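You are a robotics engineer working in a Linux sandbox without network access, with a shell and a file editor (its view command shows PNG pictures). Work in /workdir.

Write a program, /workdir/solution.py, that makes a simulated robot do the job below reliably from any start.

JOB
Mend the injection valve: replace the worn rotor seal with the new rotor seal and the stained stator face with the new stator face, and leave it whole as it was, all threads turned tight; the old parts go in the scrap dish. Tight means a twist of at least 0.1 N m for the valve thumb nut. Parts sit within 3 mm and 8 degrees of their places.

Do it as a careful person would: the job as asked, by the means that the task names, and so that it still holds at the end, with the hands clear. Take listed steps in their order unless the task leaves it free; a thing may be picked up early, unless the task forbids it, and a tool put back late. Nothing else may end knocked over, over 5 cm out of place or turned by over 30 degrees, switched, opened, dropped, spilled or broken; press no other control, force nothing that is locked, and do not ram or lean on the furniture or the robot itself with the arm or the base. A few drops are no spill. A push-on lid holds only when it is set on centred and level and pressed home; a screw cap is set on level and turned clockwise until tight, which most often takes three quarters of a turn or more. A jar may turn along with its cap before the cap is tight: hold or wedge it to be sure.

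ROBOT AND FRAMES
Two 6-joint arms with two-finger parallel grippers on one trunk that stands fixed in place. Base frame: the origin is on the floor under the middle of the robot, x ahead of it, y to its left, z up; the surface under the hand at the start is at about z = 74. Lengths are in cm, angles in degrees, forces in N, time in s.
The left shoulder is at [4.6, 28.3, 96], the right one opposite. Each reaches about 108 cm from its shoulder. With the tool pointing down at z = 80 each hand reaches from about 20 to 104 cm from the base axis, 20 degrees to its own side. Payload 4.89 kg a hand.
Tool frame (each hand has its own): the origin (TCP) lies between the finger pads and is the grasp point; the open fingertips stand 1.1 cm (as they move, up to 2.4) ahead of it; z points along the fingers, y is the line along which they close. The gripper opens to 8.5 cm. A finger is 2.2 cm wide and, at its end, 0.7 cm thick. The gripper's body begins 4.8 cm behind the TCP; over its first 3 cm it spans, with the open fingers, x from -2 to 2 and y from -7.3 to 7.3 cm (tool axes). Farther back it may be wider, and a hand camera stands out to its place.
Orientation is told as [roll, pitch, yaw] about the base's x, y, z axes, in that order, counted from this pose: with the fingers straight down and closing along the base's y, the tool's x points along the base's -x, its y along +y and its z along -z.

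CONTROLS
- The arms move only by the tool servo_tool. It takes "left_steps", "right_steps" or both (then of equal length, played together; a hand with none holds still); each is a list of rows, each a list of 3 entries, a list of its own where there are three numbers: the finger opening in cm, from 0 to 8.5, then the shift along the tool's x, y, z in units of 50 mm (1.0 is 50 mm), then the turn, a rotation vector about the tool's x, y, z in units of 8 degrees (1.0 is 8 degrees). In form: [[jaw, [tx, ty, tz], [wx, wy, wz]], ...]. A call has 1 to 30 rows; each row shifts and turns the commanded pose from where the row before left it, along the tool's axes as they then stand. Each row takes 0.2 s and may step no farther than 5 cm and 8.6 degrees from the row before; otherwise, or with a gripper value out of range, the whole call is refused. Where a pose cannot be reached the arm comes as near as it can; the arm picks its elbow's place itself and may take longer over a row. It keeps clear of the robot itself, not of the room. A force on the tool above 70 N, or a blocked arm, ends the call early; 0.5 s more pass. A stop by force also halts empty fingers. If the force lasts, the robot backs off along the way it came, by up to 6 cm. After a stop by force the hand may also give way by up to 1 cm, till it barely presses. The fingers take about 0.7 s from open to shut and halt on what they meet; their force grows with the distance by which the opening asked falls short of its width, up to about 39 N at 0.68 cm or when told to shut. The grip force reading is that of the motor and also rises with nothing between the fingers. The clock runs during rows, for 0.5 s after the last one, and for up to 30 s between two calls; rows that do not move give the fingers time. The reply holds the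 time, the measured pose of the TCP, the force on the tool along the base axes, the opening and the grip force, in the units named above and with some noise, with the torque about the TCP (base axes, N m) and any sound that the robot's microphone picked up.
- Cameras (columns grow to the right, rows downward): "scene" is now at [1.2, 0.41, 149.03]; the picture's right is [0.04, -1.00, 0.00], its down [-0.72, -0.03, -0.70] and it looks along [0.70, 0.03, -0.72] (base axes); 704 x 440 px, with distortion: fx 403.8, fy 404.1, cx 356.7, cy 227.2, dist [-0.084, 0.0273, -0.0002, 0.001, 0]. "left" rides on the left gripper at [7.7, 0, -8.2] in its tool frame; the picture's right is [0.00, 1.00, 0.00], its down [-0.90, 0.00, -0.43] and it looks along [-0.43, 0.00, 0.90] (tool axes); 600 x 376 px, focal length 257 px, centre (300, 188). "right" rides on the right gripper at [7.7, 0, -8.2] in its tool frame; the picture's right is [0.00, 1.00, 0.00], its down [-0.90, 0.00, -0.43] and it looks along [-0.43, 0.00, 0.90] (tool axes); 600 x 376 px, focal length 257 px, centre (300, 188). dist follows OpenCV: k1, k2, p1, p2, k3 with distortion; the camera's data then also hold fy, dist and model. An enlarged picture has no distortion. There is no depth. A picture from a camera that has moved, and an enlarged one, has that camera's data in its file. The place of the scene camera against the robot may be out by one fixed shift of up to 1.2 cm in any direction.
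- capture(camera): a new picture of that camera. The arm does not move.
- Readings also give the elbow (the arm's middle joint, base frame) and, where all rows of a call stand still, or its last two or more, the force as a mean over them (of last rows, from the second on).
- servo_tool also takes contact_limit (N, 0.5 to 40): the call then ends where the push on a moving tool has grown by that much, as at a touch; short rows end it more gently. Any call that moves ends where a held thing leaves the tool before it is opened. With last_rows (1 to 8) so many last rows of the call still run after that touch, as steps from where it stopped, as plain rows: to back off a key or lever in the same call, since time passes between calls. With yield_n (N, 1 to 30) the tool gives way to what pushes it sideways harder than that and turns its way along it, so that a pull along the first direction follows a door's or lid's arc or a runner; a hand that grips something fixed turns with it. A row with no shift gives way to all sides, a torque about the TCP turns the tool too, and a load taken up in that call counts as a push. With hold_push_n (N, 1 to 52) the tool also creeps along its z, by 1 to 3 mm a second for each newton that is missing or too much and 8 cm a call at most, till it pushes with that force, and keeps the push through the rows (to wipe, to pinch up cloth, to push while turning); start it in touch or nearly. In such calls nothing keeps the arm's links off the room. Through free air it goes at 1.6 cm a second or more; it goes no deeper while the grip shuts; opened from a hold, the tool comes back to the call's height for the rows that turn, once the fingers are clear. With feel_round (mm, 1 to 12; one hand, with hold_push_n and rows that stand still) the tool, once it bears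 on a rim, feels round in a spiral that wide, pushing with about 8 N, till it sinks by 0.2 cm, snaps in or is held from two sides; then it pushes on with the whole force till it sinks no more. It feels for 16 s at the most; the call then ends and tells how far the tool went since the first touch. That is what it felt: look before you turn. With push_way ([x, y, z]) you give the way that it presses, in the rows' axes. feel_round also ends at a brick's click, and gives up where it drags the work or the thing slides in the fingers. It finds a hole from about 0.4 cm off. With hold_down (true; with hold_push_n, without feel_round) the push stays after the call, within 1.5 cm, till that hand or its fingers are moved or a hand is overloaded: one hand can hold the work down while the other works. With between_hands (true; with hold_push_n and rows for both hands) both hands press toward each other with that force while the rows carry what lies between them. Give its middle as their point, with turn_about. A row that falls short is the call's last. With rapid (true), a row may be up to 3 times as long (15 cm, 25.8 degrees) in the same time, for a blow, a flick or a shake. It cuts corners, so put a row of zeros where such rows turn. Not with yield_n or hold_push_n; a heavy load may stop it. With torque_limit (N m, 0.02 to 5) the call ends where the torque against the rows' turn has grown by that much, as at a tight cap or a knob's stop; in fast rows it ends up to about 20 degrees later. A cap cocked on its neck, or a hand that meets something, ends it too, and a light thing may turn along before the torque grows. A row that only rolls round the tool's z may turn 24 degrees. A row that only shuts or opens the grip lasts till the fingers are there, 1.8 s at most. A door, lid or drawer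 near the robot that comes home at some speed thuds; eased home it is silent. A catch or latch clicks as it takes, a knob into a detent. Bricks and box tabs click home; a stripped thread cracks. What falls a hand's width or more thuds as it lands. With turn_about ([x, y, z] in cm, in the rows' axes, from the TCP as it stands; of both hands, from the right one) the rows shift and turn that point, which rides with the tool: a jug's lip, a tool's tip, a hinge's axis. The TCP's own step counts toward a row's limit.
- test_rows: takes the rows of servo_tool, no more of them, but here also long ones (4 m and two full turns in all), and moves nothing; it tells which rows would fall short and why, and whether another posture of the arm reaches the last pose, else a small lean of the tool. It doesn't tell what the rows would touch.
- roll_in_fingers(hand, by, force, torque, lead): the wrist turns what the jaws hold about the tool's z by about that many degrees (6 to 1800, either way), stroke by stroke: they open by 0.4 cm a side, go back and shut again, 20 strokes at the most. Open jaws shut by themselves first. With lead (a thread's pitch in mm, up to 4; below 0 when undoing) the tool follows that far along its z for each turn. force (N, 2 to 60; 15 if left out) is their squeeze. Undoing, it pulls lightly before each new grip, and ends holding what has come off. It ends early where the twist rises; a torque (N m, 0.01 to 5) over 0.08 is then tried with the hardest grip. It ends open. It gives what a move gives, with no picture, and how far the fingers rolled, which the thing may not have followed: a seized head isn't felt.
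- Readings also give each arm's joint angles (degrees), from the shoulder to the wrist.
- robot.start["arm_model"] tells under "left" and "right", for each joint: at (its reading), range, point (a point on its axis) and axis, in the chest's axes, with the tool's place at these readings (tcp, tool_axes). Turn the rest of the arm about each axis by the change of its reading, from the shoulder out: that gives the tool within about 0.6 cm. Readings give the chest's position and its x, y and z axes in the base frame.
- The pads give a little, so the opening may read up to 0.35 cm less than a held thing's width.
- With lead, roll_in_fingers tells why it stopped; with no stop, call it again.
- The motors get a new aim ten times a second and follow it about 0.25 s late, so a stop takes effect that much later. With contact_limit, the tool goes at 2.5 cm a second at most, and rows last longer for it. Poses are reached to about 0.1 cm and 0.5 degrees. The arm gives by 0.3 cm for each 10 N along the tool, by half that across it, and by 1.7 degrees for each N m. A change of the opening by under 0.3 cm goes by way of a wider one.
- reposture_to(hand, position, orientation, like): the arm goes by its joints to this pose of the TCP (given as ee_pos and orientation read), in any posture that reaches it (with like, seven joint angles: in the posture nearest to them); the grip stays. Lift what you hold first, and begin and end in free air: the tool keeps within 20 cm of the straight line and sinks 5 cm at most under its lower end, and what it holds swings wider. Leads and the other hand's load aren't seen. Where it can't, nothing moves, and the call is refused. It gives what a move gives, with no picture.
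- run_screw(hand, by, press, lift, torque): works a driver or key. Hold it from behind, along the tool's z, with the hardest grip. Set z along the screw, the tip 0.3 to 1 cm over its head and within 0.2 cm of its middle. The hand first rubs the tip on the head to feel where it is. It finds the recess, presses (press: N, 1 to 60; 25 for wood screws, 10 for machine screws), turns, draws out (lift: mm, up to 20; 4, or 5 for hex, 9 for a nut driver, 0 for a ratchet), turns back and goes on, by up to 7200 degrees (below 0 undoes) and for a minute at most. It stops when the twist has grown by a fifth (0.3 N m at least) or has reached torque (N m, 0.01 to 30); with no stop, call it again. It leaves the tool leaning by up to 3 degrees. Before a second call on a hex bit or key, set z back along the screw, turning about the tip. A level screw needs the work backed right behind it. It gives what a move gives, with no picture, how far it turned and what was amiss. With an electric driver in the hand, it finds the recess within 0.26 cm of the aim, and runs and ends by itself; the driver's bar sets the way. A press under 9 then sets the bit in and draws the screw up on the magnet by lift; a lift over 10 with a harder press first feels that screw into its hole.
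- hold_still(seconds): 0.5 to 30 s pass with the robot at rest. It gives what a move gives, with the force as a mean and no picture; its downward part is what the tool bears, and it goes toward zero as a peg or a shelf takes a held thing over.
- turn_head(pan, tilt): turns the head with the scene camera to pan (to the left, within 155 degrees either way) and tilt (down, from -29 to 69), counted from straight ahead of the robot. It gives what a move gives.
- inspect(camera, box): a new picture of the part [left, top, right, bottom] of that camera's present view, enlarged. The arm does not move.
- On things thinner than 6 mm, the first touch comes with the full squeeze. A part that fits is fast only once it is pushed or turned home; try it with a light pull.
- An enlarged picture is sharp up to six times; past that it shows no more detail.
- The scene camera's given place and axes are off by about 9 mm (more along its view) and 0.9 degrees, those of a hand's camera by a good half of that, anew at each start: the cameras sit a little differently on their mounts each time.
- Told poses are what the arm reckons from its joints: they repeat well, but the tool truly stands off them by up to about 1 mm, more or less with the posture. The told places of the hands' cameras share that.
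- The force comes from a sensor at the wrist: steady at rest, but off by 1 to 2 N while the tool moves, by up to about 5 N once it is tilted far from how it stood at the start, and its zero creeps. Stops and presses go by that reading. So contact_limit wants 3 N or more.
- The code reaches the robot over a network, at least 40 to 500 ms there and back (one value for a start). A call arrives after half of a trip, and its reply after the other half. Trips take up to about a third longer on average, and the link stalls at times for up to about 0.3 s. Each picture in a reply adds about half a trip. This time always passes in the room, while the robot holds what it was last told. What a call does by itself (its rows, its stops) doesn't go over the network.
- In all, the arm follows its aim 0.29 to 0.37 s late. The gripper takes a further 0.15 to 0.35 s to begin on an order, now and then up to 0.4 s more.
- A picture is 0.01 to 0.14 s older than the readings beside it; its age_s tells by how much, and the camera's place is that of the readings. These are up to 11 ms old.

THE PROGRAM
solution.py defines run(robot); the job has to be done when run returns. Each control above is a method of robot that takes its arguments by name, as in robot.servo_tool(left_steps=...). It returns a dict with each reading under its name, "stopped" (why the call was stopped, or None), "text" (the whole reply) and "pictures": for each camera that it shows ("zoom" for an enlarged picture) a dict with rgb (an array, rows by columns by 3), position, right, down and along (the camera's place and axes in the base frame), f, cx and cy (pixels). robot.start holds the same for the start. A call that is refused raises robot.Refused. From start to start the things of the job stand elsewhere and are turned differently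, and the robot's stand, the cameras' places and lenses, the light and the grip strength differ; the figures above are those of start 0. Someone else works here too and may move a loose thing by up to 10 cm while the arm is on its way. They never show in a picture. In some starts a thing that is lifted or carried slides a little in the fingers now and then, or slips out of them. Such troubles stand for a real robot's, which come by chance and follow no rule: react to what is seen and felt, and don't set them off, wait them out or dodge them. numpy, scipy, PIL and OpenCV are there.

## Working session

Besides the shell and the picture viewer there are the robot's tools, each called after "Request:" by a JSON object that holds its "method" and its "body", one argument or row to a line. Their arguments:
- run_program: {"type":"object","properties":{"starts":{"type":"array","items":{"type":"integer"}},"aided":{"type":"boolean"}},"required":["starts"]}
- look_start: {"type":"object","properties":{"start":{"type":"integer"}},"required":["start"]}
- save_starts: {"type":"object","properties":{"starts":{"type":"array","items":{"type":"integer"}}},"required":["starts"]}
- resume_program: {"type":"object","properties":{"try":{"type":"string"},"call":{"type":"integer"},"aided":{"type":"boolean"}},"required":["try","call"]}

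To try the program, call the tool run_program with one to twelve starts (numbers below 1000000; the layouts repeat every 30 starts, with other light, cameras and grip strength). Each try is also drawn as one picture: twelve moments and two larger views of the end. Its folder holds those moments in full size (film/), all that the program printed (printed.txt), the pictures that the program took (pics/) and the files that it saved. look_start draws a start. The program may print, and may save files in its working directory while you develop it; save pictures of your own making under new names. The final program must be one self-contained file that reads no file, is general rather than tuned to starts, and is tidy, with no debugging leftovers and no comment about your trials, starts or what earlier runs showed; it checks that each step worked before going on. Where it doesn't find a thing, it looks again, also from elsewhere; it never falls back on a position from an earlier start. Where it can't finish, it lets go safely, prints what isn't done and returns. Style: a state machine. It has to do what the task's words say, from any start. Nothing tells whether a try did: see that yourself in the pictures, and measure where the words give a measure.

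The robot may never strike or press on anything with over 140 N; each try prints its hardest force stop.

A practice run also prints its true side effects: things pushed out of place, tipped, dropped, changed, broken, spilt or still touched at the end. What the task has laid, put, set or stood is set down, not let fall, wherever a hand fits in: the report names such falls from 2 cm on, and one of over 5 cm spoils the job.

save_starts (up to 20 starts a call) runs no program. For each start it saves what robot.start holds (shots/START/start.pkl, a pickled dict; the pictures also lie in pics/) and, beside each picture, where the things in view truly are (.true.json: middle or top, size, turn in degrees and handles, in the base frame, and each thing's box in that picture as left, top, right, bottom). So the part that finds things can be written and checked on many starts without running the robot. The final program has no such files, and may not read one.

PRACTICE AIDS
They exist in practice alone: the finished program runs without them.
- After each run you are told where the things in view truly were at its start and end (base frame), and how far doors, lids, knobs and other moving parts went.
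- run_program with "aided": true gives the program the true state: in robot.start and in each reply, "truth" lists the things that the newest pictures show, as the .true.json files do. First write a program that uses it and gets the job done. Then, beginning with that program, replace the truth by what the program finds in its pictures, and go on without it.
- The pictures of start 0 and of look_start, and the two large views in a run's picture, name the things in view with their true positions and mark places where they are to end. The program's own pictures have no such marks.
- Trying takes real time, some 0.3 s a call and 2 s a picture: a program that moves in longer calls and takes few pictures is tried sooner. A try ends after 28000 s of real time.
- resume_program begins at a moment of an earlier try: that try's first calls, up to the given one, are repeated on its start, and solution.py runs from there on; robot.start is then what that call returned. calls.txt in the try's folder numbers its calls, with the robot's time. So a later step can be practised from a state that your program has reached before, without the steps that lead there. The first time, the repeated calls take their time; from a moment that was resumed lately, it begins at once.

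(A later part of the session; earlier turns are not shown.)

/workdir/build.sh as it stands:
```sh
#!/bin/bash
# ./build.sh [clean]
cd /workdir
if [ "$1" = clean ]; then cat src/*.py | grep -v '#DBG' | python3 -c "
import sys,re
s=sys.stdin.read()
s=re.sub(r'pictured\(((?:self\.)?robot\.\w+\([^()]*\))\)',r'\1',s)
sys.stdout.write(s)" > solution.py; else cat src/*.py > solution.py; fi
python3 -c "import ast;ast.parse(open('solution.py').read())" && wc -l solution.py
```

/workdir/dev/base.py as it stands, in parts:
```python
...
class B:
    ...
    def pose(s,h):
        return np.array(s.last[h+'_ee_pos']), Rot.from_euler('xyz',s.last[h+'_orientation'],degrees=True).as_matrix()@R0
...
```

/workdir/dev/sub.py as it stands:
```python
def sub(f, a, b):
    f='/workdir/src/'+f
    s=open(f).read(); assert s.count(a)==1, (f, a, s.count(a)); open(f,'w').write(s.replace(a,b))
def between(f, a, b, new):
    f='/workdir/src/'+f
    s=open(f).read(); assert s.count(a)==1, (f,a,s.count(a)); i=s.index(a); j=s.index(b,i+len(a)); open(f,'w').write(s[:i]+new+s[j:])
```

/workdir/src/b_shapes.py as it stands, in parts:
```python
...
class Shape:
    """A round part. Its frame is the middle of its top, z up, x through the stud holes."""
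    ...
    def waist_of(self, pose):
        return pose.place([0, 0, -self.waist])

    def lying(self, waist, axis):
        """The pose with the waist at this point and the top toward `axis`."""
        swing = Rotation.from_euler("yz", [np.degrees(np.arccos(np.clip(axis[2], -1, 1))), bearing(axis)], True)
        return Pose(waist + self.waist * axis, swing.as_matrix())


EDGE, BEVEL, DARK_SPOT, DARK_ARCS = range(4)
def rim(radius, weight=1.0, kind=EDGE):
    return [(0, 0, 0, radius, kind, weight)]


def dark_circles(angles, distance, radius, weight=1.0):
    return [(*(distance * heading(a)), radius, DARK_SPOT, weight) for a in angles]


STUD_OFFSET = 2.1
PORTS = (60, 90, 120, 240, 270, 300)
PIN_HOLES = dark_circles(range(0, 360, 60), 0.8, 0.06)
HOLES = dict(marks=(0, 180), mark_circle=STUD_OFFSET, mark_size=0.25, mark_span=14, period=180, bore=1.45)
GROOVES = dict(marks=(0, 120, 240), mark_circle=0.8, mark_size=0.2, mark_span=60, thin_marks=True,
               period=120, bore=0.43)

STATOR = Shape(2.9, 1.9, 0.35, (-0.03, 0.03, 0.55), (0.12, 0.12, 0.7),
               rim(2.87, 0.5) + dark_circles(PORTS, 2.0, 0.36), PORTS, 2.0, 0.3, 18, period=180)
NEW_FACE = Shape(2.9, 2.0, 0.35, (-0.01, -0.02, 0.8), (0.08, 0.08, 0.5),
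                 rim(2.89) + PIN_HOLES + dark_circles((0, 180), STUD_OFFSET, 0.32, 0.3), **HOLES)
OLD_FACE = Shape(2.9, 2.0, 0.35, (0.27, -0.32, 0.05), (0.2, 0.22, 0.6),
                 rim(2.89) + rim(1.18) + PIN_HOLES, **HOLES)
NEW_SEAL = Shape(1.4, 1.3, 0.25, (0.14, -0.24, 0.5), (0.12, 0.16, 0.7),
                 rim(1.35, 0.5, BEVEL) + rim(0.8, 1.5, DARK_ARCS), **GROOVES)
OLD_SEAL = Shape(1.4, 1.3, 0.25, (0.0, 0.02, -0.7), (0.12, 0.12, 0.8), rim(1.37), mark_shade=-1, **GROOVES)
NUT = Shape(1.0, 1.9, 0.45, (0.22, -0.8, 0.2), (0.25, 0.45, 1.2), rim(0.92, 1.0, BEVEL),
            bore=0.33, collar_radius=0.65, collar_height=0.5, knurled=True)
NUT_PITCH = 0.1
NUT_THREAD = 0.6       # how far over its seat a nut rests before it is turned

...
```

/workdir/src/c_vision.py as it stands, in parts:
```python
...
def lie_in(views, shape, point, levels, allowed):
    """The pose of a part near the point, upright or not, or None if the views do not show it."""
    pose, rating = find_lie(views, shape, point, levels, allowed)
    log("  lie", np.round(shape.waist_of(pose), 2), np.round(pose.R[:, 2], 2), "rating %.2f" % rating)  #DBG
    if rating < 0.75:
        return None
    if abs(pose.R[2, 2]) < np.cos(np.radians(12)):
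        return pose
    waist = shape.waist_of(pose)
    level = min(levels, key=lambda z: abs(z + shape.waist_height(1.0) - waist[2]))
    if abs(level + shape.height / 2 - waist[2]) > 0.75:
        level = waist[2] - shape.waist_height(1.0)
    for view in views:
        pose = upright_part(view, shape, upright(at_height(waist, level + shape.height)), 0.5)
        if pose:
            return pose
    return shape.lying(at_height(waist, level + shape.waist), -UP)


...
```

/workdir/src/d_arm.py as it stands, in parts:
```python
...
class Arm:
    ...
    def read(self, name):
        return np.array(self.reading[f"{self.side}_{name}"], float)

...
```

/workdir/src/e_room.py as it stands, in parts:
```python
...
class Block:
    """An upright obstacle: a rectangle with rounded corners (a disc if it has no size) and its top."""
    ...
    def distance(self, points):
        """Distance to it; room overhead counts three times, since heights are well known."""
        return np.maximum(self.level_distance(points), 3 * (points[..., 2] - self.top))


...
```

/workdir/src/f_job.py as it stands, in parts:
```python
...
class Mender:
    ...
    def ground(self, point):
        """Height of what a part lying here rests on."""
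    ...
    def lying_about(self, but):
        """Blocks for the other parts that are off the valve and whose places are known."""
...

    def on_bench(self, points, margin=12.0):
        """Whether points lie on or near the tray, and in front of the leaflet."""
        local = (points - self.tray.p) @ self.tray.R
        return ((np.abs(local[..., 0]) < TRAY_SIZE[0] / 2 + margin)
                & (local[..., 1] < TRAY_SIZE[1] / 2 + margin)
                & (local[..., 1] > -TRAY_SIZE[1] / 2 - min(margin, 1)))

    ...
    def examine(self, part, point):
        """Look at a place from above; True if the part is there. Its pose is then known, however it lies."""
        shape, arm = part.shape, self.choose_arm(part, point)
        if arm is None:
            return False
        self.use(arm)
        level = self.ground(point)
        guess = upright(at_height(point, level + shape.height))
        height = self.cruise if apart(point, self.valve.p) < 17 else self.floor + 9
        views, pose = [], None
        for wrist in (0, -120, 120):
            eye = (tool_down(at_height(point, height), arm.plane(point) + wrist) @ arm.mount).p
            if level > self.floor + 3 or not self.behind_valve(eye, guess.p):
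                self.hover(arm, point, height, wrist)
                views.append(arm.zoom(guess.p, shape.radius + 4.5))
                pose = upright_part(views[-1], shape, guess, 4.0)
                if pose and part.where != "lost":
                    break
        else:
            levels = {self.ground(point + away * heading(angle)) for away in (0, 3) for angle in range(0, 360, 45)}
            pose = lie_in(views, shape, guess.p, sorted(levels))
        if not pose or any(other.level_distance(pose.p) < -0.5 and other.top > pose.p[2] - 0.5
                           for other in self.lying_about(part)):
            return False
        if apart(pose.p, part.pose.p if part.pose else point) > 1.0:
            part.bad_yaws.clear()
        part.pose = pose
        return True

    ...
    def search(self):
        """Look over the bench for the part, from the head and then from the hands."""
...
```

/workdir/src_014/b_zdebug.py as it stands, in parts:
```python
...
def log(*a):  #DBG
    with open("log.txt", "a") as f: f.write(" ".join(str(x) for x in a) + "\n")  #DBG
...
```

```bash
cd /workdir && cat > /tmp/e1.py <<'EOF'
exec(open('/workdir/dev/sub.py').read())
between('b_shapes.py','STATOR = Shape(','NUT_PITCH','''STATOR = Shape(2.9, 1.9, 0.35, (-0.03, 0.03, 0.55), (0.12, 0.12, 0.7),
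               rim(2.87, 0.5) + dark_circles(PORTS, 2.0, 0.36), PORTS, 2.0, 0.3, 18, period=180,
               least_share=0.65, least_marks=0.22)
NEW_FACE = Shape(2.9, 2.0, 0.35, (-0.01, -0.02, 0.8), (0.08, 0.08, 0.5),
                 rim(2.89) + PIN_HOLES + dark_circles((0, 180), STUD_OFFSET, 0.32, 0.3), **HOLES)
OLD_FACE = Shape(2.9, 2.0, 0.35, (0.27, -0.32, 0.05), (0.25, 0.3, 0.75),
                 rim(2.89) + rim(1.18) + PIN_HOLES, **HOLES)
NEW_SEAL = Shape(1.4, 1.3, 0.25, (0.14, -0.24, 0.5), (0.12, 0.16, 0.7),
                 rim(1.35, 0.5, BEVEL) + rim(0.8, 1.5, DARK_ARCS), least_share=0.42, least_marks=0.12, **GROOVES)
OLD_SEAL = Shape(1.4, 1.3, 0.25, (0.0, 0.02, -0.7), (0.12, 0.12, 0.8), rim(1.37), mark_shade=-1, **GROOVES)
NUT = Shape(1.0, 1.9, 0.45, (0.22, -0.8, 0.2), (0.25, 0.45, 1.2), rim(0.92, 1.0, BEVEL),
            bore=0.33, collar_radius=0.65, collar_height=0.5, knurled=True)
''')
sub('b_shapes.py',"mark_span=14, period=180, bore=1.45)","mark_span=14, period=180, bore=1.45,\n             least_marks=0.12)")
sub('f_job.py',"""            pose = lie_in(views, shape, guess.p, sorted(levels))
""","""            pose = views and lie_in(views, shape, guess.p, sorted(levels), lambda waists: self.vacant(part, waists))
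""")
sub('f_job.py',"""    def on_bench(self""","""    def vacant(self, part, points):
        \"\"\"Whether no other part, and no piece of the valve, is known to be at these points.\"\"\"
        column = Block(self.valve, self.ground(self.valve.p), rounding=3.0)
        return np.all([block.distance(points) > 0 for block in [column] + self.lying_about(part)], 0)

    def on_bench(self""")
EOF
python3 /tmp/e1.py && cat dev/u.py | head -30 && time python3 dev/lie_test.py x
```

```text
import json, glob, pickle, time
exec(''.join(open(f).read() for f in sorted(glob.glob('/workdir/src/[a-c]_*.py'))))
def load(f):
    d=json.load(open(f.replace('.png','.json'))); d={k:(np.array(v) if isinstance(v,list) else v) for k,v in d.items()}
    d['rgb']=cv2.imread(f)[:,:,::-1].copy(); return d
def tile(ims,cols,out='/tmp/m.png'):
    h=max(i.shape[0] for i in ims); w=max(i.shape[1] for i in ims); M=np.zeros((h*((len(ims)+cols-1)//cols),w*cols,3),np.uint8)
    for k,i in enumerate(ims): M[k//cols*h:k//cols*h+i.shape[0],k%cols*w:k%cols*w+i.shape[1]]=np.clip(i,0,255)
    cv2.imwrite(out,M[:,:,::-1])
def draw(v,shape,pose,im=None,col=(255,0,255)):
    im=np.ascontiguousarray(v.image.astype(np.uint8)) if im is None else im
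    for x,y,z,r,_,_ in shape.circles:
        for u in v.project(pose.place([x,y,z]+r*heading(np.arange(0,360,10.)))): cv2.circle(im,(int(u[0]),int(u[1])),1,col,-1)
    return im
016/0/s06.pkl stained  err [ 0.1 -0.  -0.2] tilt 154/26 r 0.00 n3 1.6s
016/13/s05.pkl stator   err [-0.1  0.3  0. ] tilt 127/90 r 0.00 n2 0.9s
016/14/s06.pkl stained  err [-0.1  0.1 -0. ] tilt 0/13 r 0.00 n3 1.7s
016/5/s05.pkl stator   NONE true tilt 67 r 0.00
016/6/s05.pkl stator   err [0.1 0.1 0.4] tilt 180/180 r 0.00 n3 1.5s
016/9/s06.pkl stained  err [-0.   0.1 -0. ] tilt 151/31 r 0.00 n3 1.6s
67 good of 73
[0.0, 0.0, 0.0, 0.0, 0.0, 0.0, 0.0, 0.0, 0.0, 0.0, 0.0, 0.0, 0.0, 0.0, 0.0, 0.0, 0.0, 0.0, 0.0, 0.0, 0.0, 0.0, 0.0, 0.0, 0.0, 0.0, 0.0, 0.0, 0.0, 0.0, 0.0, 0.0, 0.0, 0.0, 0.0, 0.0, 0.0, 0.0, 0.0, 0.0, 0.0, 0.0, 0.0, 0.0, 0.0, 0.0, 0.0, 0.0, 0.0, 0.0, 0.0, 0.0, 0.0, 0.0, 0.0, 0.0, 0.0, 0.0, 0.0, 0.0, 0.0, 0.0, 0.0, 0.0, 0.0, 0.0, 0.0]
015/12/s01.pkl new roto err [ 0.1 -0.1 -0.1] tilt 180/180 r 0.00 n3 1.9s
real	1m18.872s
user	2m16.599s
sys	0m5.239s
```

```bash
cd /workdir && cat > /tmp/e1.py <<'EOF'
exec(open('/workdir/dev/sub.py').read())
sub('c_vision.py',"""    if abs(pose.R[2, 2]) < np.cos(np.radians(12)):
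        return pose
    waist = shape.waist_of(pose)
""","""    waist, axis = shape.waist_of(pose), pose.R[:, 2]
    if abs(axis[2]) < np.cos(np.radians(12)):       # which side of a leaning disc is up shows once it is laid flat
        return shape.lying(waist, -axis) if axis[2] < -0.6 and not shape.collar_height else pose
""")
EOF
python3 /tmp/e1.py && ./build.sh
```

```text
1896 solution.py
```

Request:
{"method": "run_program", "body": {
  "starts": [0,1,2,3,4,5,6,7,8,9,10,11],
  "aided": true
}}

```text
start 0: the program ran to its end; ended at 925 s after 549 calls; force stops 0; side effects: none; picture: runs/017_start0/film.png
truly, at the start (base frame, cm): new rotor seal middle [70.3, 14.9, 75.2], turned -44.0 degrees; new stator face middle [61.9, 6.8, 75.6], turned 148.0 degrees; valve stator middle [76.5, 0.0, 84.5], turned -90.0 degrees; valve thumb nut middle [76.5, 2.1, 86.4], turned -90.0 degrees; valve thumb nut middle [76.5, -2.1, 86.4], turned -90.0 degrees; stained stator face middle [76.5, 0.0, 82.6], turned -90.0 degrees; scrap dish top [81.0, -19.5, 75.0], turned -90.0 degrees
truly, at the end (base frame, cm): new rotor seal middle [76.4, 0.0, 82.2], turned 31.0 degrees; new stator face middle [76.4, 0.0, 82.6], turned 90.0 degrees; valve stator middle [76.4, 0.1, 84.5], turned -90.0 degrees; valve thumb nut middle [76.4, 2.1, 86.4], turned 77.0 degrees; valve thumb nut middle [76.4, -2.1, 86.4], turned 45.0 degrees; worn rotor seal middle [81.0, -15.5, 75.6], turned -98.0 degrees; stained stator face middle [81.0, -20.8, 76.0], turned -52.0 degrees; scrap dish top [81.0, -19.5, 75.0], turned -90.0 degrees
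Setback: the first thumb nut slipped out
Setback: the stator slipped out
The valve is mended.

start 1: the program ran to its end; ended at 803 s after 512 calls; force stops 0; side effects: none; picture: runs/017_start1/film.png
truly, at the start (base frame, cm): new rotor seal middle [73.0, 19.1, 75.2], turned -35.0 degrees; new stator face middle [64.0, 28.5, 75.6], turned -43.0 degrees; valve stator middle [71.5, 5.0, 84.5], turned -90.0 degrees; valve thumb nut middle [71.5, 7.1, 86.4], turned -90.0 degrees; valve thumb nut middle [71.5, 2.9, 86.4], turned -90.0 degrees; stained stator face middle [71.5, 5.0, 82.6], turned -90.0 degrees; scrap dish top [76.0, -14.5, 75.0], turned -90.0 degrees; valve body middle [71.5, 5.0, 80.7], turned -90.0 degrees; scrap dish middle [76.0, -14.5, 75.8], turned -90.0 degrees; valve kit tray middle [68.5, 5.0, 74.5], turned -90.0 degrees
truly, at the end (base frame, cm): new stator face middle [71.5, 5.0, 82.6], turned -90.0 degrees; valve stator middle [71.6, 5.0, 84.5], turned 90.0 degrees; valve thumb nut middle [71.5, 7.1, 86.4], turned 112.0 degrees; valve thumb nut middle [71.5, 2.9, 86.4], turned 113.0 degrees; worn rotor seal middle [76.1, -10.5, 75.6], turned -82.0 degrees; stained stator face middle [76.1, -15.9, 76.0], turned -127.0 degrees; scrap dish top [76.0, -14.5, 75.0], turned -90.0 degrees
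The valve is mended.

start 2: the program ran to its end; ended at 948 s after 527 calls; force stops 0; side effects: none; picture: runs/017_start2/film.png
truly, at the start (base frame, cm): new rotor seal middle [52.3, 28.0, 75.2], turned -103.0 degrees; new stator face middle [63.1, 17.9, 75.6], turned -102.0 degrees; valve stator middle [66.5, 5.0, 84.5], turned -90.0 degrees; valve thumb nut middle [66.5, 7.1, 86.4], turned -90.0 degrees; valve thumb nut middle [66.5, 2.9, 86.4], turned -90.0 degrees; stained stator face middle [66.5, 5.0, 82.6], turned -90.0 degrees; scrap dish top [71.0, -14.5, 75.0], turned -90.0 degrees; scrap dish middle [71.0, -14.5, 75.8], turned -90.0 degrees; valve body middle [66.5, 5.0, 80.7], turned -90.0 degrees
truly, at the end (base frame, cm): new stator face middle [66.2, 4.7, 82.6], turned -86.0 degrees; valve stator middle [66.2, 4.7, 84.5], turned -86.0 degrees; valve thumb nut middle [66.0, 6.8, 86.4], turned 117.0 degrees; valve thumb nut middle [66.3, 2.6, 86.4], turned 120.0 degrees; worn rotor seal middle [71.2, -10.6, 75.6], turned -90.0 degrees; stained stator face middle [71.2, -16.0, 76.0], turned -128.0 degrees; scrap dish top [71.1, -14.5, 75.0], turned -90.0 degrees
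Setback: the second thumb nut is not where it was
The valve is mended.

start 3: the program ran to its end; ended at 1076 s after 570 calls; force stops 0; side effects: none; picture: runs/017_start3/film.png
truly, at the start (base frame, cm): new rotor seal middle [50.2, -2.3, 75.2], turned -66.0 degrees; new stator face middle [59.9, 15.5, 75.6], turned 151.0 degrees; valve stator middle [66.5, -10.0, 84.5], turned -90.0 degrees; valve thumb nut middle [66.5, -7.9, 86.4], turned -90.0 degrees; valve thumb nut middle [66.5, -12.1, 86.4], turned -90.0 degrees; stained stator face middle [66.5, -10.0, 82.6], turned -90.0 degrees; scrap dish top [71.0, -29.5, 75.0], turned -90.0 degrees; scrap dish middle [71.0, -29.5, 75.8], turned -90.0 degrees; valve body middle [66.5, -10.0, 80.7], turned -90.0 degrees; valve kit tray middle [63.5, -10.0, 74.5], turned -90.0 degrees
truly, at the end (base frame, cm): new rotor seal middle [66.5, -9.9, 82.2], turned 31.0 degrees; new stator face middle [66.5, -9.9, 82.6], turned 90.0 degrees; valve stator middle [66.5, -9.8, 84.5], turned 90.0 degrees; valve thumb nut middle [66.5, -7.8, 86.4], turned 120.0 degrees; valve thumb nut middle [66.5, -12.0, 86.4], turned 93.0 degrees; worn rotor seal middle [71.0, -25.4, 75.6], turned -97.0 degrees; stained stator face middle [70.9, -30.7, 76.0], turned -127.0 degrees; scrap dish top [71.0, -29.4, 75.0], turned -90.0 degrees; scrap dish middle [71.0, -29.4, 75.8], turned -90.0 degrees
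Setback: the stator slipped out
The valve is mended.

start 4: the program ran to its end; ended at 978 s after 665 calls; force stops 0; side effects: none; picture: runs/017_start4/film.png
truly, at the start (base frame, cm): new rotor seal middle [73.4, 26.9, 75.2], turned 45.0 degrees; new stator face middle [72.1, 34.3, 75.6], turned -163.0 degrees; valve stator middle [81.5, 5.0, 84.5], turned -90.0 degrees; valve thumb nut middle [81.5, 7.1, 86.4], turned -90.0 degrees; valve thumb nut middle [81.5, 2.9, 86.4], turned -90.0 degrees; stained stator face middle [81.5, 5.0, 82.6], turned -90.0 degrees; scrap dish top [86.0, -14.5, 75.0], turned -90.0 degrees
truly, at the end (base frame, cm): new rotor seal middle [81.4, 4.9, 82.2], turned 150.0 degrees; new stator face middle [81.5, 4.9, 82.6], turned 89.0 degrees; valve stator middle [81.5, 4.9, 84.5], turned -91.0 degrees; valve thumb nut middle [81.5, 7.0, 86.4], turned 127.0 degrees; valve thumb nut middle [81.5, 2.8, 86.4], turned 117.0 degrees; worn rotor seal middle [86.1, -10.7, 75.6], turned -90.0 degrees; stained stator face middle [86.1, -16.0, 76.0], turned -53.0 degrees; scrap dish top [86.0, -14.5, 75.0], turned -90.0 degrees
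Setback: the first thumb nut slipped out
Setback: the new stator face slipped out
Setback: the new stator face is not where it was
The valve is mended.

start 5: the program ran to its end; ended at 884 s after 571 calls; force stops 0; side effects: none; picture: runs/017_start5/film.png
truly, at the start (base frame, cm): new rotor seal middle [55.9, 13.3, 75.2], turned 80.0 degrees; new stator face middle [71.8, 23.5, 75.6], turned 138.0 degrees; valve stator middle [71.5, 10.0, 84.5], turned -90.0 degrees; valve thumb nut middle [71.5, 12.1, 86.4], turned -90.0 degrees; valve thumb nut middle [71.5, 7.9, 86.4], turned -90.0 degrees; stained stator face middle [71.5, 10.0, 82.6], turned -90.0 degrees; scrap dish top [76.0, -9.5, 75.0], turned -90.0 degrees; valve body middle [71.5, 10.0, 80.7], turned -90.0 degrees; valve kit tray middle [68.5, 10.0, 74.5], turned -90.0 degrees; scrap dish middle [76.0, -9.5, 75.8], turned -90.0 degrees; injection valve leaflet middle [96.4, 11.1, 87.3], turned -92.0 degrees
truly, at the end (base frame, cm): new stator face middle [71.6, 10.0, 82.6], turned 90.0 degrees; valve stator middle [71.5, 10.0, 84.5], turned 89.0 degrees; valve thumb nut middle [71.5, 12.1, 86.4], turned 116.0 degrees; valve thumb nut middle [71.5, 7.9, 86.4], turned 123.0 degrees; worn rotor seal middle [76.2, -5.6, 75.6], turned -90.0 degrees; stained stator face middle [76.1, -10.9, 76.0], turned -128.0 degrees; scrap dish top [76.0, -9.5, 75.0], turned -90.0 degrees
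Setback: the stator slipped out
Setback: the stator slipped out
The valve is mended.

start 6: the program ran to its end; ended at 828 s after 536 calls; force stops 0; side effects: none; picture: runs/017_start6/film.png
truly, at the start (base frame, cm): new rotor seal middle [70.4, 25.5, 75.2], turned 71.0 degrees; new stator face middle [63.2, 31.6, 75.6], turned -138.0 degrees; valve stator middle [71.5, 5.0, 84.5], turned -90.0 degrees; valve thumb nut middle [71.5, 7.1, 86.4], turned -90.0 degrees; valve thumb nut middle [71.5, 2.9, 86.4], turned -90.0 degrees; stained stator face middle [71.5, 5.0, 82.6], turned -90.0 degrees; scrap dish top [76.0, -14.5, 75.0], turned -90.0 degrees; scrap dish middle [76.0, -14.5, 75.8], turned -90.0 degrees; valve body middle [71.5, 5.0, 80.7], turned -90.0 degrees; valve kit tray middle [68.5, 5.0, 74.5], turned -90.0 degrees
truly, at the end (base frame, cm): new stator face middle [71.6, 5.0, 82.6], turned -90.0 degrees; valve stator middle [71.6, 5.0, 84.5], turned 89.0 degrees; valve thumb nut middle [71.6, 7.1, 86.4], turned 113.0 degrees; valve thumb nut middle [71.6, 2.9, 86.4], turned 163.0 degrees; worn rotor seal middle [76.3, -10.5, 75.6], turned -82.0 degrees; stained stator face middle [76.1, -15.9, 76.0], turned -128.0 degrees; scrap dish top [76.0, -14.5, 75.0], turned -90.0 degrees
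The valve is mended.

start 7: the program ran to its end; ended at 832 s after 550 calls; force stops 0; side effects: none; picture: runs/017_start7/film.png
truly, at the start (base frame, cm): new rotor seal middle [61.2, -10.9, 75.2], turned -173.0 degrees; new stator face middle [72.0, 5.4, 75.6], turned -12.0 degrees; valve stator middle [71.5, -10.0, 84.5], turned -90.0 degrees; valve thumb nut middle [71.5, -7.9, 86.4], turned -90.0 degrees; valve thumb nut middle [71.5, -12.1, 86.4], turned -90.0 degrees; stained stator face middle [71.5, -10.0, 82.6], turned -90.0 degrees; scrap dish top [76.0, -29.5, 75.0], turned -90.0 degrees; scrap dish middle [76.0, -29.5, 75.8], turned -90.0 degrees; valve body middle [71.5, -10.0, 80.7], turned -90.0 degrees; valve kit tray middle [68.5, -10.0, 74.5], turned -90.0 degrees
truly, at the end (base frame, cm): new rotor seal middle [71.5, -9.9, 82.2], turned 30.0 degrees; new stator face middle [71.5, -9.9, 82.6], turned -90.0 degrees; valve stator middle [71.5, -9.9, 84.5], turned -90.0 degrees; valve thumb nut middle [71.5, -7.8, 86.4], turned 112.0 degrees; valve thumb nut middle [71.5, -12.0, 86.4], turned 83.0 degrees; worn rotor seal middle [76.1, -25.3, 75.6], turned 98.0 degrees; stained stator face middle [76.0, -30.8, 76.0], turned -49.0 degrees; scrap dish top [76.0, -29.4, 75.0], turned -90.0 degrees
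The valve is mended.

start 8: the program ran to its end; ended at 1158 s after 641 calls; force stops 0; side effects: none; picture: runs/017_start8/film.png
truly, at the start (base frame, cm): new rotor seal middle [75.8, -5.5, 75.2], turned 4.0 degrees; new stator face middle [57.9, 19.7, 75.6], turned 57.0 degrees; valve stator middle [66.5, -5.0, 84.5], turned -90.0 degrees; valve thumb nut middle [66.5, -2.9, 86.4], turned -90.0 degrees; valve thumb nut middle [66.5, -7.1, 86.4], turned -90.0 degrees; stained stator face middle [66.5, -5.0, 82.6], turned -90.0 degrees; scrap dish top [71.0, -24.5, 75.0], turned -90.0 degrees; scrap dish middle [71.0, -24.5, 75.8], turned -90.0 degrees; valve body middle [66.5, -5.0, 80.7], turned -90.0 degrees; valve kit tray middle [63.5, -5.0, 74.5], turned -90.0 degrees
truly, at the end (base frame, cm): new rotor seal middle [66.6, -5.0, 82.2], turned 150.0 degrees; new stator face middle [66.6, -5.0, 82.6], turned 90.0 degrees; valve stator middle [66.6, -5.0, 84.5], turned 89.0 degrees; valve thumb nut middle [66.6, -2.9, 86.4], turned 112.0 degrees; valve thumb nut middle [66.6, -7.1, 86.4], turned 119.0 degrees; worn rotor seal middle [71.4, -20.5, 75.6], turned -90.0 degrees; stained stator face middle [71.3, -26.0, 76.0], turned -52.0 degrees; scrap dish top [71.1, -24.5, 75.0], turned -90.0 degrees
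The valve is mended.

start 9: the program ran to its end; ended at 924 s after 610 calls; force stops 0; side effects: none; picture: runs/017_start9/film.png
truly, at the start (base frame, cm): new rotor seal middle [51.1, 16.1, 75.2], turned -152.0 degrees; new stator face middle [61.1, 12.0, 75.6], turned 66.0 degrees; valve stator middle [66.5, -10.0, 84.5], turned -90.0 degrees; valve thumb nut middle [66.5, -7.9, 86.4], turned -90.0 degrees; valve thumb nut middle [66.5, -12.1, 86.4], turned -90.0 degrees; stained stator face middle [66.5, -10.0, 82.6], turned -90.0 degrees; scrap dish top [71.0, -29.5, 75.0], turned -90.0 degrees; scrap dish middle [71.0, -29.5, 75.8], turned -90.0 degrees; valve body middle [66.5, -10.0, 80.7], turned -90.0 degrees; valve kit tray middle [63.5, -10.0, 74.5], turned -90.0 degrees; injection valve leaflet middle [91.5, -12.2, 87.3], turned -91.0 degrees
truly, at the end (base frame, cm): new rotor seal middle [66.5, -9.9, 82.2], turned -88.0 degrees; new stator face middle [66.5, -9.9, 82.6], turned 89.0 degrees; valve stator middle [66.5, -9.8, 84.5], turned 89.0 degrees; valve thumb nut middle [66.5, -7.7, 86.4], turned 116.0 degrees; valve thumb nut middle [66.5, -11.9, 86.4], turned 96.0 degrees; worn rotor seal middle [71.2, -25.2, 75.6], turned 83.0 degrees; stained stator face middle [71.0, -30.7, 76.0], turned -127.0 degrees; scrap dish top [71.0, -29.4, 75.0], turned -90.0 degrees; scrap dish middle [71.0, -29.4, 75.8], turned -90.0 degrees
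The valve is mended.

start 10: the program ran to its end; ended at 628 s after 410 calls; force stops 0; side effects: none; picture: runs/017_start10/film.png
truly, at the start (base frame, cm): new rotor seal middle [64.4, 17.4, 75.2], turned -11.0 degrees; new stator face middle [79.9, 25.5, 75.6], turned 103.0 degrees; valve stator middle [81.5, 5.0, 84.5], turned -90.0 degrees; valve thumb nut middle [81.5, 7.1, 86.4], turned -90.0 degrees; valve thumb nut middle [81.5, 2.9, 86.4], turned -90.0 degrees; stained stator face middle [81.5, 5.0, 82.6], turned -90.0 degrees; scrap dish top [86.0, -14.5, 75.0], turned -90.0 degrees; valve body middle [81.5, 5.0, 80.7], turned -90.0 degrees; valve kit tray middle [78.5, 5.0, 74.5], turned -90.0 degrees; scrap dish middle [86.0, -14.5, 75.8], turned -90.0 degrees
truly, at the end (base frame, cm): new rotor seal middle [81.5, 5.0, 82.2], turned 150.0 degrees; new stator face middle [81.5, 5.0, 82.6], turned 90.0 degrees; valve stator middle [72.6, -7.8, 75.5], turned -97.0 degrees; valve thumb nut middle [71.7, 5.2, 75.5], turned 150.0 degrees; valve thumb nut middle [71.7, -0.3, 75.5], turned 153.0 degrees; worn rotor seal middle [85.9, -10.4, 75.6], turned -100.0 degrees; stained stator face middle [86.0, -15.9, 76.0], turned -52.0 degrees; scrap dish top [86.0, -14.5, 75.0], turned -90.0 degrees
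Setback: the stator is not where it was
Setback: the stator is not where it was
Setback: the stator is not where it was
Setback: the stator is not where it was
Setback: the stator is not where it was
Setback: the stator is not where it was
Setback: the stator is not where it was
Setback: the stator is not where it was
Setback: the stator is not where it was
Setback: the stator is not where it was
Setback: the stator is not where it was
Stopping: the stator is not where it was
Not done: the stator is not fitted.
Not done: the first thumb nut is not fitted.
Not done: the second thumb nut is not fitted.

start 11: the program ran to its end; ended at 861 s after 520 calls; force stops 0; side effects: none; picture: runs/017_start11/film.png
truly, at the start (base frame, cm): new rotor seal middle [66.7, 13.1, 75.2], turned 5.0 degrees; new stator face middle [53.8, -0.5, 75.6], turned 121.0 degrees; valve stator middle [66.5, 0.0, 84.5], turned -90.0 degrees; valve thumb nut middle [66.5, 2.1, 86.4], turned -90.0 degrees; valve thumb nut middle [66.5, -2.1, 86.4], turned -90.0 degrees; stained stator face middle [66.5, 0.0, 82.6], turned -90.0 degrees; scrap dish top [71.0, -19.5, 75.0], turned -90.0 degrees; scrap dish middle [71.0, -19.5, 75.8], turned -90.0 degrees
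truly, at the end (base frame, cm): new rotor seal middle [66.4, 0.0, 82.2], turned -89.0 degrees; new stator face middle [66.4, 0.0, 82.6], turned 90.0 degrees; valve stator middle [66.4, 0.1, 84.5], turned -90.0 degrees; valve thumb nut middle [66.3, 2.2, 86.4], turned 111.0 degrees; valve thumb nut middle [66.3, -2.0, 86.4], turned 112.0 degrees; worn rotor seal middle [70.8, -15.5, 75.6], turned -90.0 degrees; stained stator face middle [70.8, -20.9, 76.0], turned -128.0 degrees; scrap dish top [70.9, -19.4, 75.0], turned -90.0 degrees
The valve is mended.
```

```bash
cd /workdir && grep -n "STATE\|SETBACK" runs/017_start10/log.txt | sed -n 28,40p; n=$(grep -n "SETBACK" runs/017_start10/log.txt | head -1 | cut -d: -f1); sed -n "$((n-16)),$((n+3))p" runs/017_start10/log.txt | cut -c1-220
```

```text
311:STATE lay_aside new rotor seal left
322:STATE next_step new rotor seal left
323:STATE approach new rotor seal left
339:STATE found new rotor seal left
340:STATE pick_up new rotor seal left
352:STATE deliver new rotor seal left
353:STATE fit new rotor seal left
370:STATE next_step new rotor seal left
371:STATE approach new stator face left
372:STATE search new stator face left
379:STATE found new stator face left
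380:STATE pick_up new stator face left
392:STATE deliver new stator face left
  look [81.43  5.05 83.62] off [-0.01 -0.01  0.08] spin 90.0 tilt 0.7 share 0.81 marks 0.30 like 0.95
  bore -0.04
STATE next_step new stator face left
STATE approach stator left
    .l t513 n6  [72.56, -7.78, 90.93] [0.1, 0.0, -27.8] e [ 0.03  0.01 -0.01] F [0.5, -0.2, -0.5] Mz 0.01 w 8.51
  look [72.55 -7.7  76.44] off [0.02 0.09 0.  ] spin 82.6 tilt 0.0 share 1.00 marks 0.40 like 0.84
  bore 0.00
STATE found stator left
STATE pick_up stator left
  room 1.6 1.2 -30
    .l t515 n1  [72.54, -7.65, 90.93] [0.0, 0.0, -30.0] e [-0.01  0.05 -0.01] F [0.6, -0.4, -0.2] Mz 0.02 w 7.45
    .l t517 n4  [72.56, -7.73, 80.25] [0.0, 0.1, -30.0] e [ 0.01 -0.03  0.  ] F [0.4, 0.0, 0.0] Mz 0.01 w 7.45
    .l t518 n1  [72.55, -7.71, 79.01] [0.0, 0.1, -30.0] e [ 0.   -0.01 -0.04] F [0.5, -0.4, 0.1] Mz 0.02 w 7.45
  look [72.58 -7.74 76.44] off [ 0.04 -0.03  0.  ] spin 82.7 tilt 0.0 share 0.91 marks 0.36 like 0.28
  look [71.6  -8.67 76.44] off [-0.95 -0.96  0.  ] spin 17.8 tilt 0.0 share 0.12 marks 0.06 like 0.23
  look [71.32 -7.56 76.44] off [-1.23  0.15  0.  ] spin 109.5 tilt 0.0 share 0.09 marks 0.07 like 0.28
SETBACK the stator is not where it was
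STATE next_step stator left
STATE approach stator left
    .l t522 n4  [72.52, -7.73, 90.97] [0.0, 0.0, -30.0] e [-0.03 -0.02  0.03] F [0.4, -0.6, -0.9] Mz -0.01 w 7.45
```

```bash
cd /workdir && for s in 0 3 4 5; do echo "== $s"; grep -n -B6 "SETBACK.*slipped" runs/017_start$s/log.txt | grep -v TRUE | cut -c1-260; done
```

```text
== 0
120-    .l t188 n4  [76.54, 2.12, 89.45] [-0.1, -0.1, 129.8] e [ 0.02 -0.07 -0.02] F [-1.1, 1.3, -1.2] Mz -0.02 w 1.96
121-    .l t189 n3  [76.52, 2.14, 90.89] [-0.1, -0.1, 129.8] e [-0.   -0.05 -0.04] F [-0.5, 0.7, -1.1] Mz -0.01 w 1.96
122-STATE lay_aside first thumb nut left
124-    .l t192 n4  [66.46, -0.76, 90.89] [0.1, -0.1, 134.9] e [ 0.01 -0.02 -0.04] F [-0.5, 0.1, -0.9] Mz -0.01 w 1.96
125-    .l t193 n4  [66.48, -0.79, 80.38] [0.1, -0.1, 134.9] e [ 0.03 -0.05 -0.03] F [-1.1, 0.1, -0.2] Mz -0.01 w 0.0
126:SETBACK the first thumb nut slipped out
--
423-  bore 0.00
424-    .r t547 n8 c5 [68.3, -14.22, 76.86] [0.0, 0.2, 7.8] e [0.   0.04 0.02] F [-0.3, -0.6, -0.9] Mz 0.02 w 7.45
425-    .r t549 n1  [68.29, -14.25, 76.88] [-0.1, 0.2, 7.5] e [-0.01  0.01  0.04] F [-0.2, -0.6, -1.3] Mz 0.04 w 5.76
427-  ingrip stator [ 0.05  0.03 -0.02] spin 0.1 tilt 0.0 share 0.93 marks 0.38
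428-    .r t552 n10  [68.31, -14.3, 88.67] [0.0, -0.1, 7.5] e [ 0.01 -0.04 -2.26] F [-0.3, -0.8, -0.7] Mz 0.02 w 0.0 stopped in row 10 (right hand): the held thing left the tool; the commanded pose is now the measured one
429:SETBACK the stator slipped out
== 3
209-  ingrip stator [-0.    0.1   0.01] spin 0.0 tilt 0.8 share 0.94 marks 0.38
210-STATE deliver stator right
211-STATE lay_aside stator right
213-    .r t371 n5  [66.32, 4.76, 91.11] [-0.3, 0.2, 7.5] e [-0.01  0.02  0.12] F [0.3, -0.1, -1.5] Mz -0.01 w 5.8 heard: thud
214-    .r t372 n4  [66.31, 4.81, 91.11] [-0.2, 0.1, 7.5] e [-0.02  0.07 11.17] F [-0.9, 0.2, 0.2] Mz 0.0 w 0.0 stopped in row 2 (right hand): the held thing left the tool; the commanded pose is now the measured one
215:SETBACK the stator slipped out
== 4
121-    .l t164 n4  [81.54, 7.08, 89.4] [0.0, -0.1, 134.1] e [ 0.07  0.03 -0.09] F [-0.4, 0.3, -0.6] Mz -0.01 w 1.95
122-    .l t166 n3  [81.49, 7.09, 90.85] [0.0, -0.1, 134.1] e [ 0.02  0.04 -0.1 ] F [-0.5, 0.5, 0.0] Mz -0.02 w 1.95
123-STATE lay_aside first thumb nut left
125-    .l t167 n4  [71.18, 5.05, 90.98] [0.1, 0.1, 127.5] e [0.02 0.02 0.03] F [-0.7, 0.6, 0.1] Mz -0.02 w 1.95
126-    .l t169 n4  [71.18, 5.06, 80.38] [0.1, 0.1, 127.5] e [0.02 0.03 0.02] F [-0.3, 0.3, 0.5] Mz -0.01 w 0.0 heard: thud stopped in row 4 (left hand): the held thing left the tool; the commanded pose is now the measured one
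127:SETBACK the first thumb nut slipped out
--
451-  ingrip new stator face [ 0.01 -0.06 -0.02] spin 0.5 tilt 0.0 share 0.83 marks 0.45
452-    .l t518 n10  [72.04, 34.21, 90.87] [-0.2, 0.0, 7.9] e [-0.03 -0.01 -0.08] F [-0.4, 1.1, -1.1] Mz -0.01 w 5.77
453-STATE deliver new stator face left
454-STATE fit new stator face left
455-    .l t521 n13  [77.95, 15.8, 90.87] [-0.2, 0.3, -59.2] e [-3.52 10.87 -0.08] F [0.1, 1.0, -0.3] Mz 0.01 w 0.0 heard: thud stopped in row 10 (left hand): the held thing left the tool; the commanded pose is now the measured one
456:SETBACK the new stator face slipped out
== 5
195-  look [71.56  9.99 85.48] off [ 0.   -0.04  0.04] spin 90.2 tilt 0.3 share 1.00 marks 0.37 like 0.93
196-  bore 0.00
197-    .l t295 n2  [71.59, 10.01, 88.01] [0.0, 0.1, 0.3] e [ 0.03 -0.02 -0.04] F [0.5, -0.7, 0.3] Mz -0.02 w 7.45
198-    .l t297 n5 c8 [71.62, 10.04, 85.77] [0.0, 0.1, 0.3] e [ 0.06  0.01 -0.08] F [-0.1, -0.4, 0.1] Mz 0.0 w 7.45
199-    .l t299 n1  [71.61, 10.06, 85.79] [0.0, 0.0, 0.3] e [ 0.05  0.03 -0.06] F [0.2, -0.4, -0.1] Mz -0.01 w 5.81
200-    .l t302 n11 c20 [71.65, 10.04, 90.56] [0.0, -0.1, 0.3] e [ 0.09  0.01 -0.38] F [0.2, -0.2, -0.9] Mz 0.0 w 0.0 stopped in row 11 (left hand): the held thing left the tool; the commanded pose is now the measured one
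201:SETBACK the stator slipped out
--
427-  bore 0.00
428-    .l t506 n8 c5 [64.5, -3.21, 76.87] [-0.1, 0.0, -45.2] e [-0.05 -0.03  0.02] F [0.4, 0.2, -0.7] Mz -0.01 w 7.45
429-    .l t508 n1  [64.52, -3.19, 76.9] [0.0, -0.1, -45.1] e [-0.03 -0.01  0.05] F [0.5, -0.3, -0.7] Mz -0.03 w 5.75
431-  ingrip stator [-0.03 -0.03 -0.03] spin -0.0 tilt 0.5 share 0.95 marks 0.36
432-    .l t510 n10  [64.59, -3.17, 87.06] [0.1, -0.3, -45.1] e [ 0.04  0.01 -3.88] F [1.2, 0.0, -0.2] Mz -0.02 w 0.0 stopped in row 9 (left hand): the held thing left the tool; the commanded pose is now the measured one
433:SETBACK the stator slipped out
```

```bash
cd /workdir && cat > dev/stats.py <<'EOF'
import sys,re,glob,collections
import numpy as np
D=collections.defaultdict(list)
for f in sorted(sum((glob.glob('runs/%s_*/log.txt'%r) for r in sys.argv[1:]),[])):
    st=None;prev=''
    L=open(f).read().split('\n')
    for i,l in enumerate(L):
        if l.startswith('STATE'): w=l.split(); st=(w[1],' '.join(w[2:-1]).replace('first ','').replace('second ',''))
        if l.startswith('  look') and not prev.startswith('  look'):
            m=re.search(r'share (\S+) marks (\S+) like (\S+)',l); b=re.search(r'bore (\S+)',L[i+1])
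            D[st[1],st[0]].append((*map(float,m.groups()),float(b.group(1)) if b else np.nan,f.split('/')[1]))
        if 'TRUE' not in l: prev=l
for k,v in sorted(D.items()):
    a=np.array([x[:4] for x in v])
    print('%-20s %-10s n%3d'%(*k,len(v)),'share',np.sort(a[:,0])[:3],'marks',np.sort(a[:,1])[:3],'like',np.sort(a[:,2])[:3],'bore',np.sort(a[~np.isnan(a[:,3]),3])[-2:])
EOF
python3 dev/stats.py 017; grep -h "eased\|twists\|nut stands" runs/017_start2/log.txt; grep "TRUE valve stator\|STATE\|SETBACK" runs/017_start2/log.txt | awk '/TRUE/{print s; print} /STATE/{s=$0}' | head -40
```

```text
new rotor seal       approach   n 14 share [0.85 0.87 0.87] marks [0.44 0.48 0.48] like [0.95 0.95 0.95] bore [-0. -0.]
new rotor seal       fit        n 12 share [0.53 0.57 0.58] marks [0.3  0.31 0.31] like [0.76 0.77 0.82] bore [0.02 0.03]
new rotor seal       pick_up    n 12 share [0.62 0.67 0.72] marks [0.44 0.46 0.47] like [0.84 0.85 0.86] bore [-0.    0.05]
new rotor seal       search     n  2 share [1.   1.02] marks [0.49 0.49] like [0.99 1.  ] bore [-0.  0.]
new stator face      approach   n 17 share [0. 0. 0.] marks [0.03 0.03 0.03] like [0. 0. 0.] bore [-0.09  0.09]
new stator face      fit        n 12 share [0.72 0.77 0.78] marks [0.26 0.27 0.28] like [0.75 0.76 0.92] bore [0.02 0.03]
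new stator face      pick_up    n 14 share [0.   0.89 0.89] marks [0.02 0.46 0.46] like [0.   0.83 0.88] bore [-0.11 -0.1 ]
new stator face      search     n  6 share [1. 1. 1.] marks [0.47 0.48 0.48] like [0.95 0.96 0.96] bore [-0.12 -0.09]
stained stator face  discard    n 12 share [1. 1. 1.] marks [0.47 0.47 0.47] like [0.78 0.78 0.8 ] bore [-0.85 -0.76]
stained stator face  lift_off   n 12 share [0.96 0.96 0.97] marks [0.26 0.3  0.3 ] like [0.93 0.94 0.95] bore [-0.7  -0.65]
stator               approach   n 38 share [0.99 1.   1.  ] marks [0.38 0.38 0.39] like [0.79 0.83 0.83] bore [0. 0.]
stator               fit        n 11 share [0.87 0.89 0.9 ] marks [0.36 0.37 0.38] like [0.64 0.77 0.8 ] bore [0. 0.]
stator               found      n  1 share [0.99] marks [0.42] like [0.9] bore [0.]
stator               lift_off   n 13 share [0.99 1.   1.  ] marks [0.36 0.36 0.36] like [0.86 0.86 0.9 ] bore [0. 0.]
stator               pick_up    n 25 share [0.86 0.87 0.9 ] marks [0.35 0.35 0.36] like [0.27 0.27 0.28] bore [0. 0.]
thumb nut            approach   n 36 share [0. 0. 0.] marks [0. 0. 0.] like [0. 0. 0.] bore [0.01 0.01]
thumb nut            check_dish n 22 share [0.96 0.98 0.98] marks [0.1  0.1  0.11] like [0.44 0.69 0.74] bore [0.   0.01]
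thumb nut            pick_up    n 25 share [0.   0.53 0.63] marks [0. 0. 0.] like [0.   0.75 0.96] bore [0.01 0.01]
thumb nut            search     n  4 share [0.63 0.66 0.68] marks [0. 0. 0.] like [0.   0.78 0.94] bore [-0.01  0.  ]
thumb nut            unscrew    n 24 share [0.74 0.79 0.82] marks [0. 0. 0.] like [0.99 1.   1.  ] bore [0.   0.01]
worn rotor seal      discard    n 12 share [0.8  0.93 0.93] marks [0.11 0.11 0.12] like [0.44 0.66 0.7 ] bore [-0.    0.01]
worn rotor seal      lift_off   n 12 share [0.59 0.63 0.65] marks [0.08 0.08 0.1 ] like [0.56 0.57 0.68] bore [-0.04  0.05]
  eased to -0.02
  eased to -0.01
  eased to 0.04
  eased to 0.6
  twists 0.13 0.17 0.18 0.10 0.03 0.06 0.02 0.11 0.14 0.15 0.16 0.14 0.07 0.01 -0.04 0.02 0.07 0.13
  nut stands at -0.01
  eased to 0.58
  twists 0.13 0.08 0.05 0.05 0.08 0.14 0.16 0.18 0.16 0.16 0.11 0.06 0.07 0.08 0.12 0.19
  nut stands at -0.02
STATE survey None None
      TRUE valve stator [66.5, 5.0, 84.5] -90.0 0
STATE lay_aside second thumb nut left
      TRUE valve stator [66.5, 4.9, 84.5] -90.0 0
STATE lift_off stator left
      TRUE valve stator [66.5, 5.0, 89.6] -90.0 0
STATE lay_aside stator left
      TRUE valve stator [66.4, 5.0, 89.6] -90.0 0
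STATE lay_aside stator left
      TRUE valve stator [54.3, 13.1, 78.5] -90.0 0
STATE lift_off stained stator face left
      TRUE valve stator [54.3, 13.1, 75.5] -90.0 0
STATE fit stator left
      TRUE valve stator [66.5, 5.0, 88.8] -90.0 0
STATE pick_up second thumb nut left
      TRUE valve stator [66.5, 5.0, 84.5] -91.0 0
STATE check_dish second thumb nut left
      TRUE valve stator [66.2, 4.7, 84.5] -86.0 0
```

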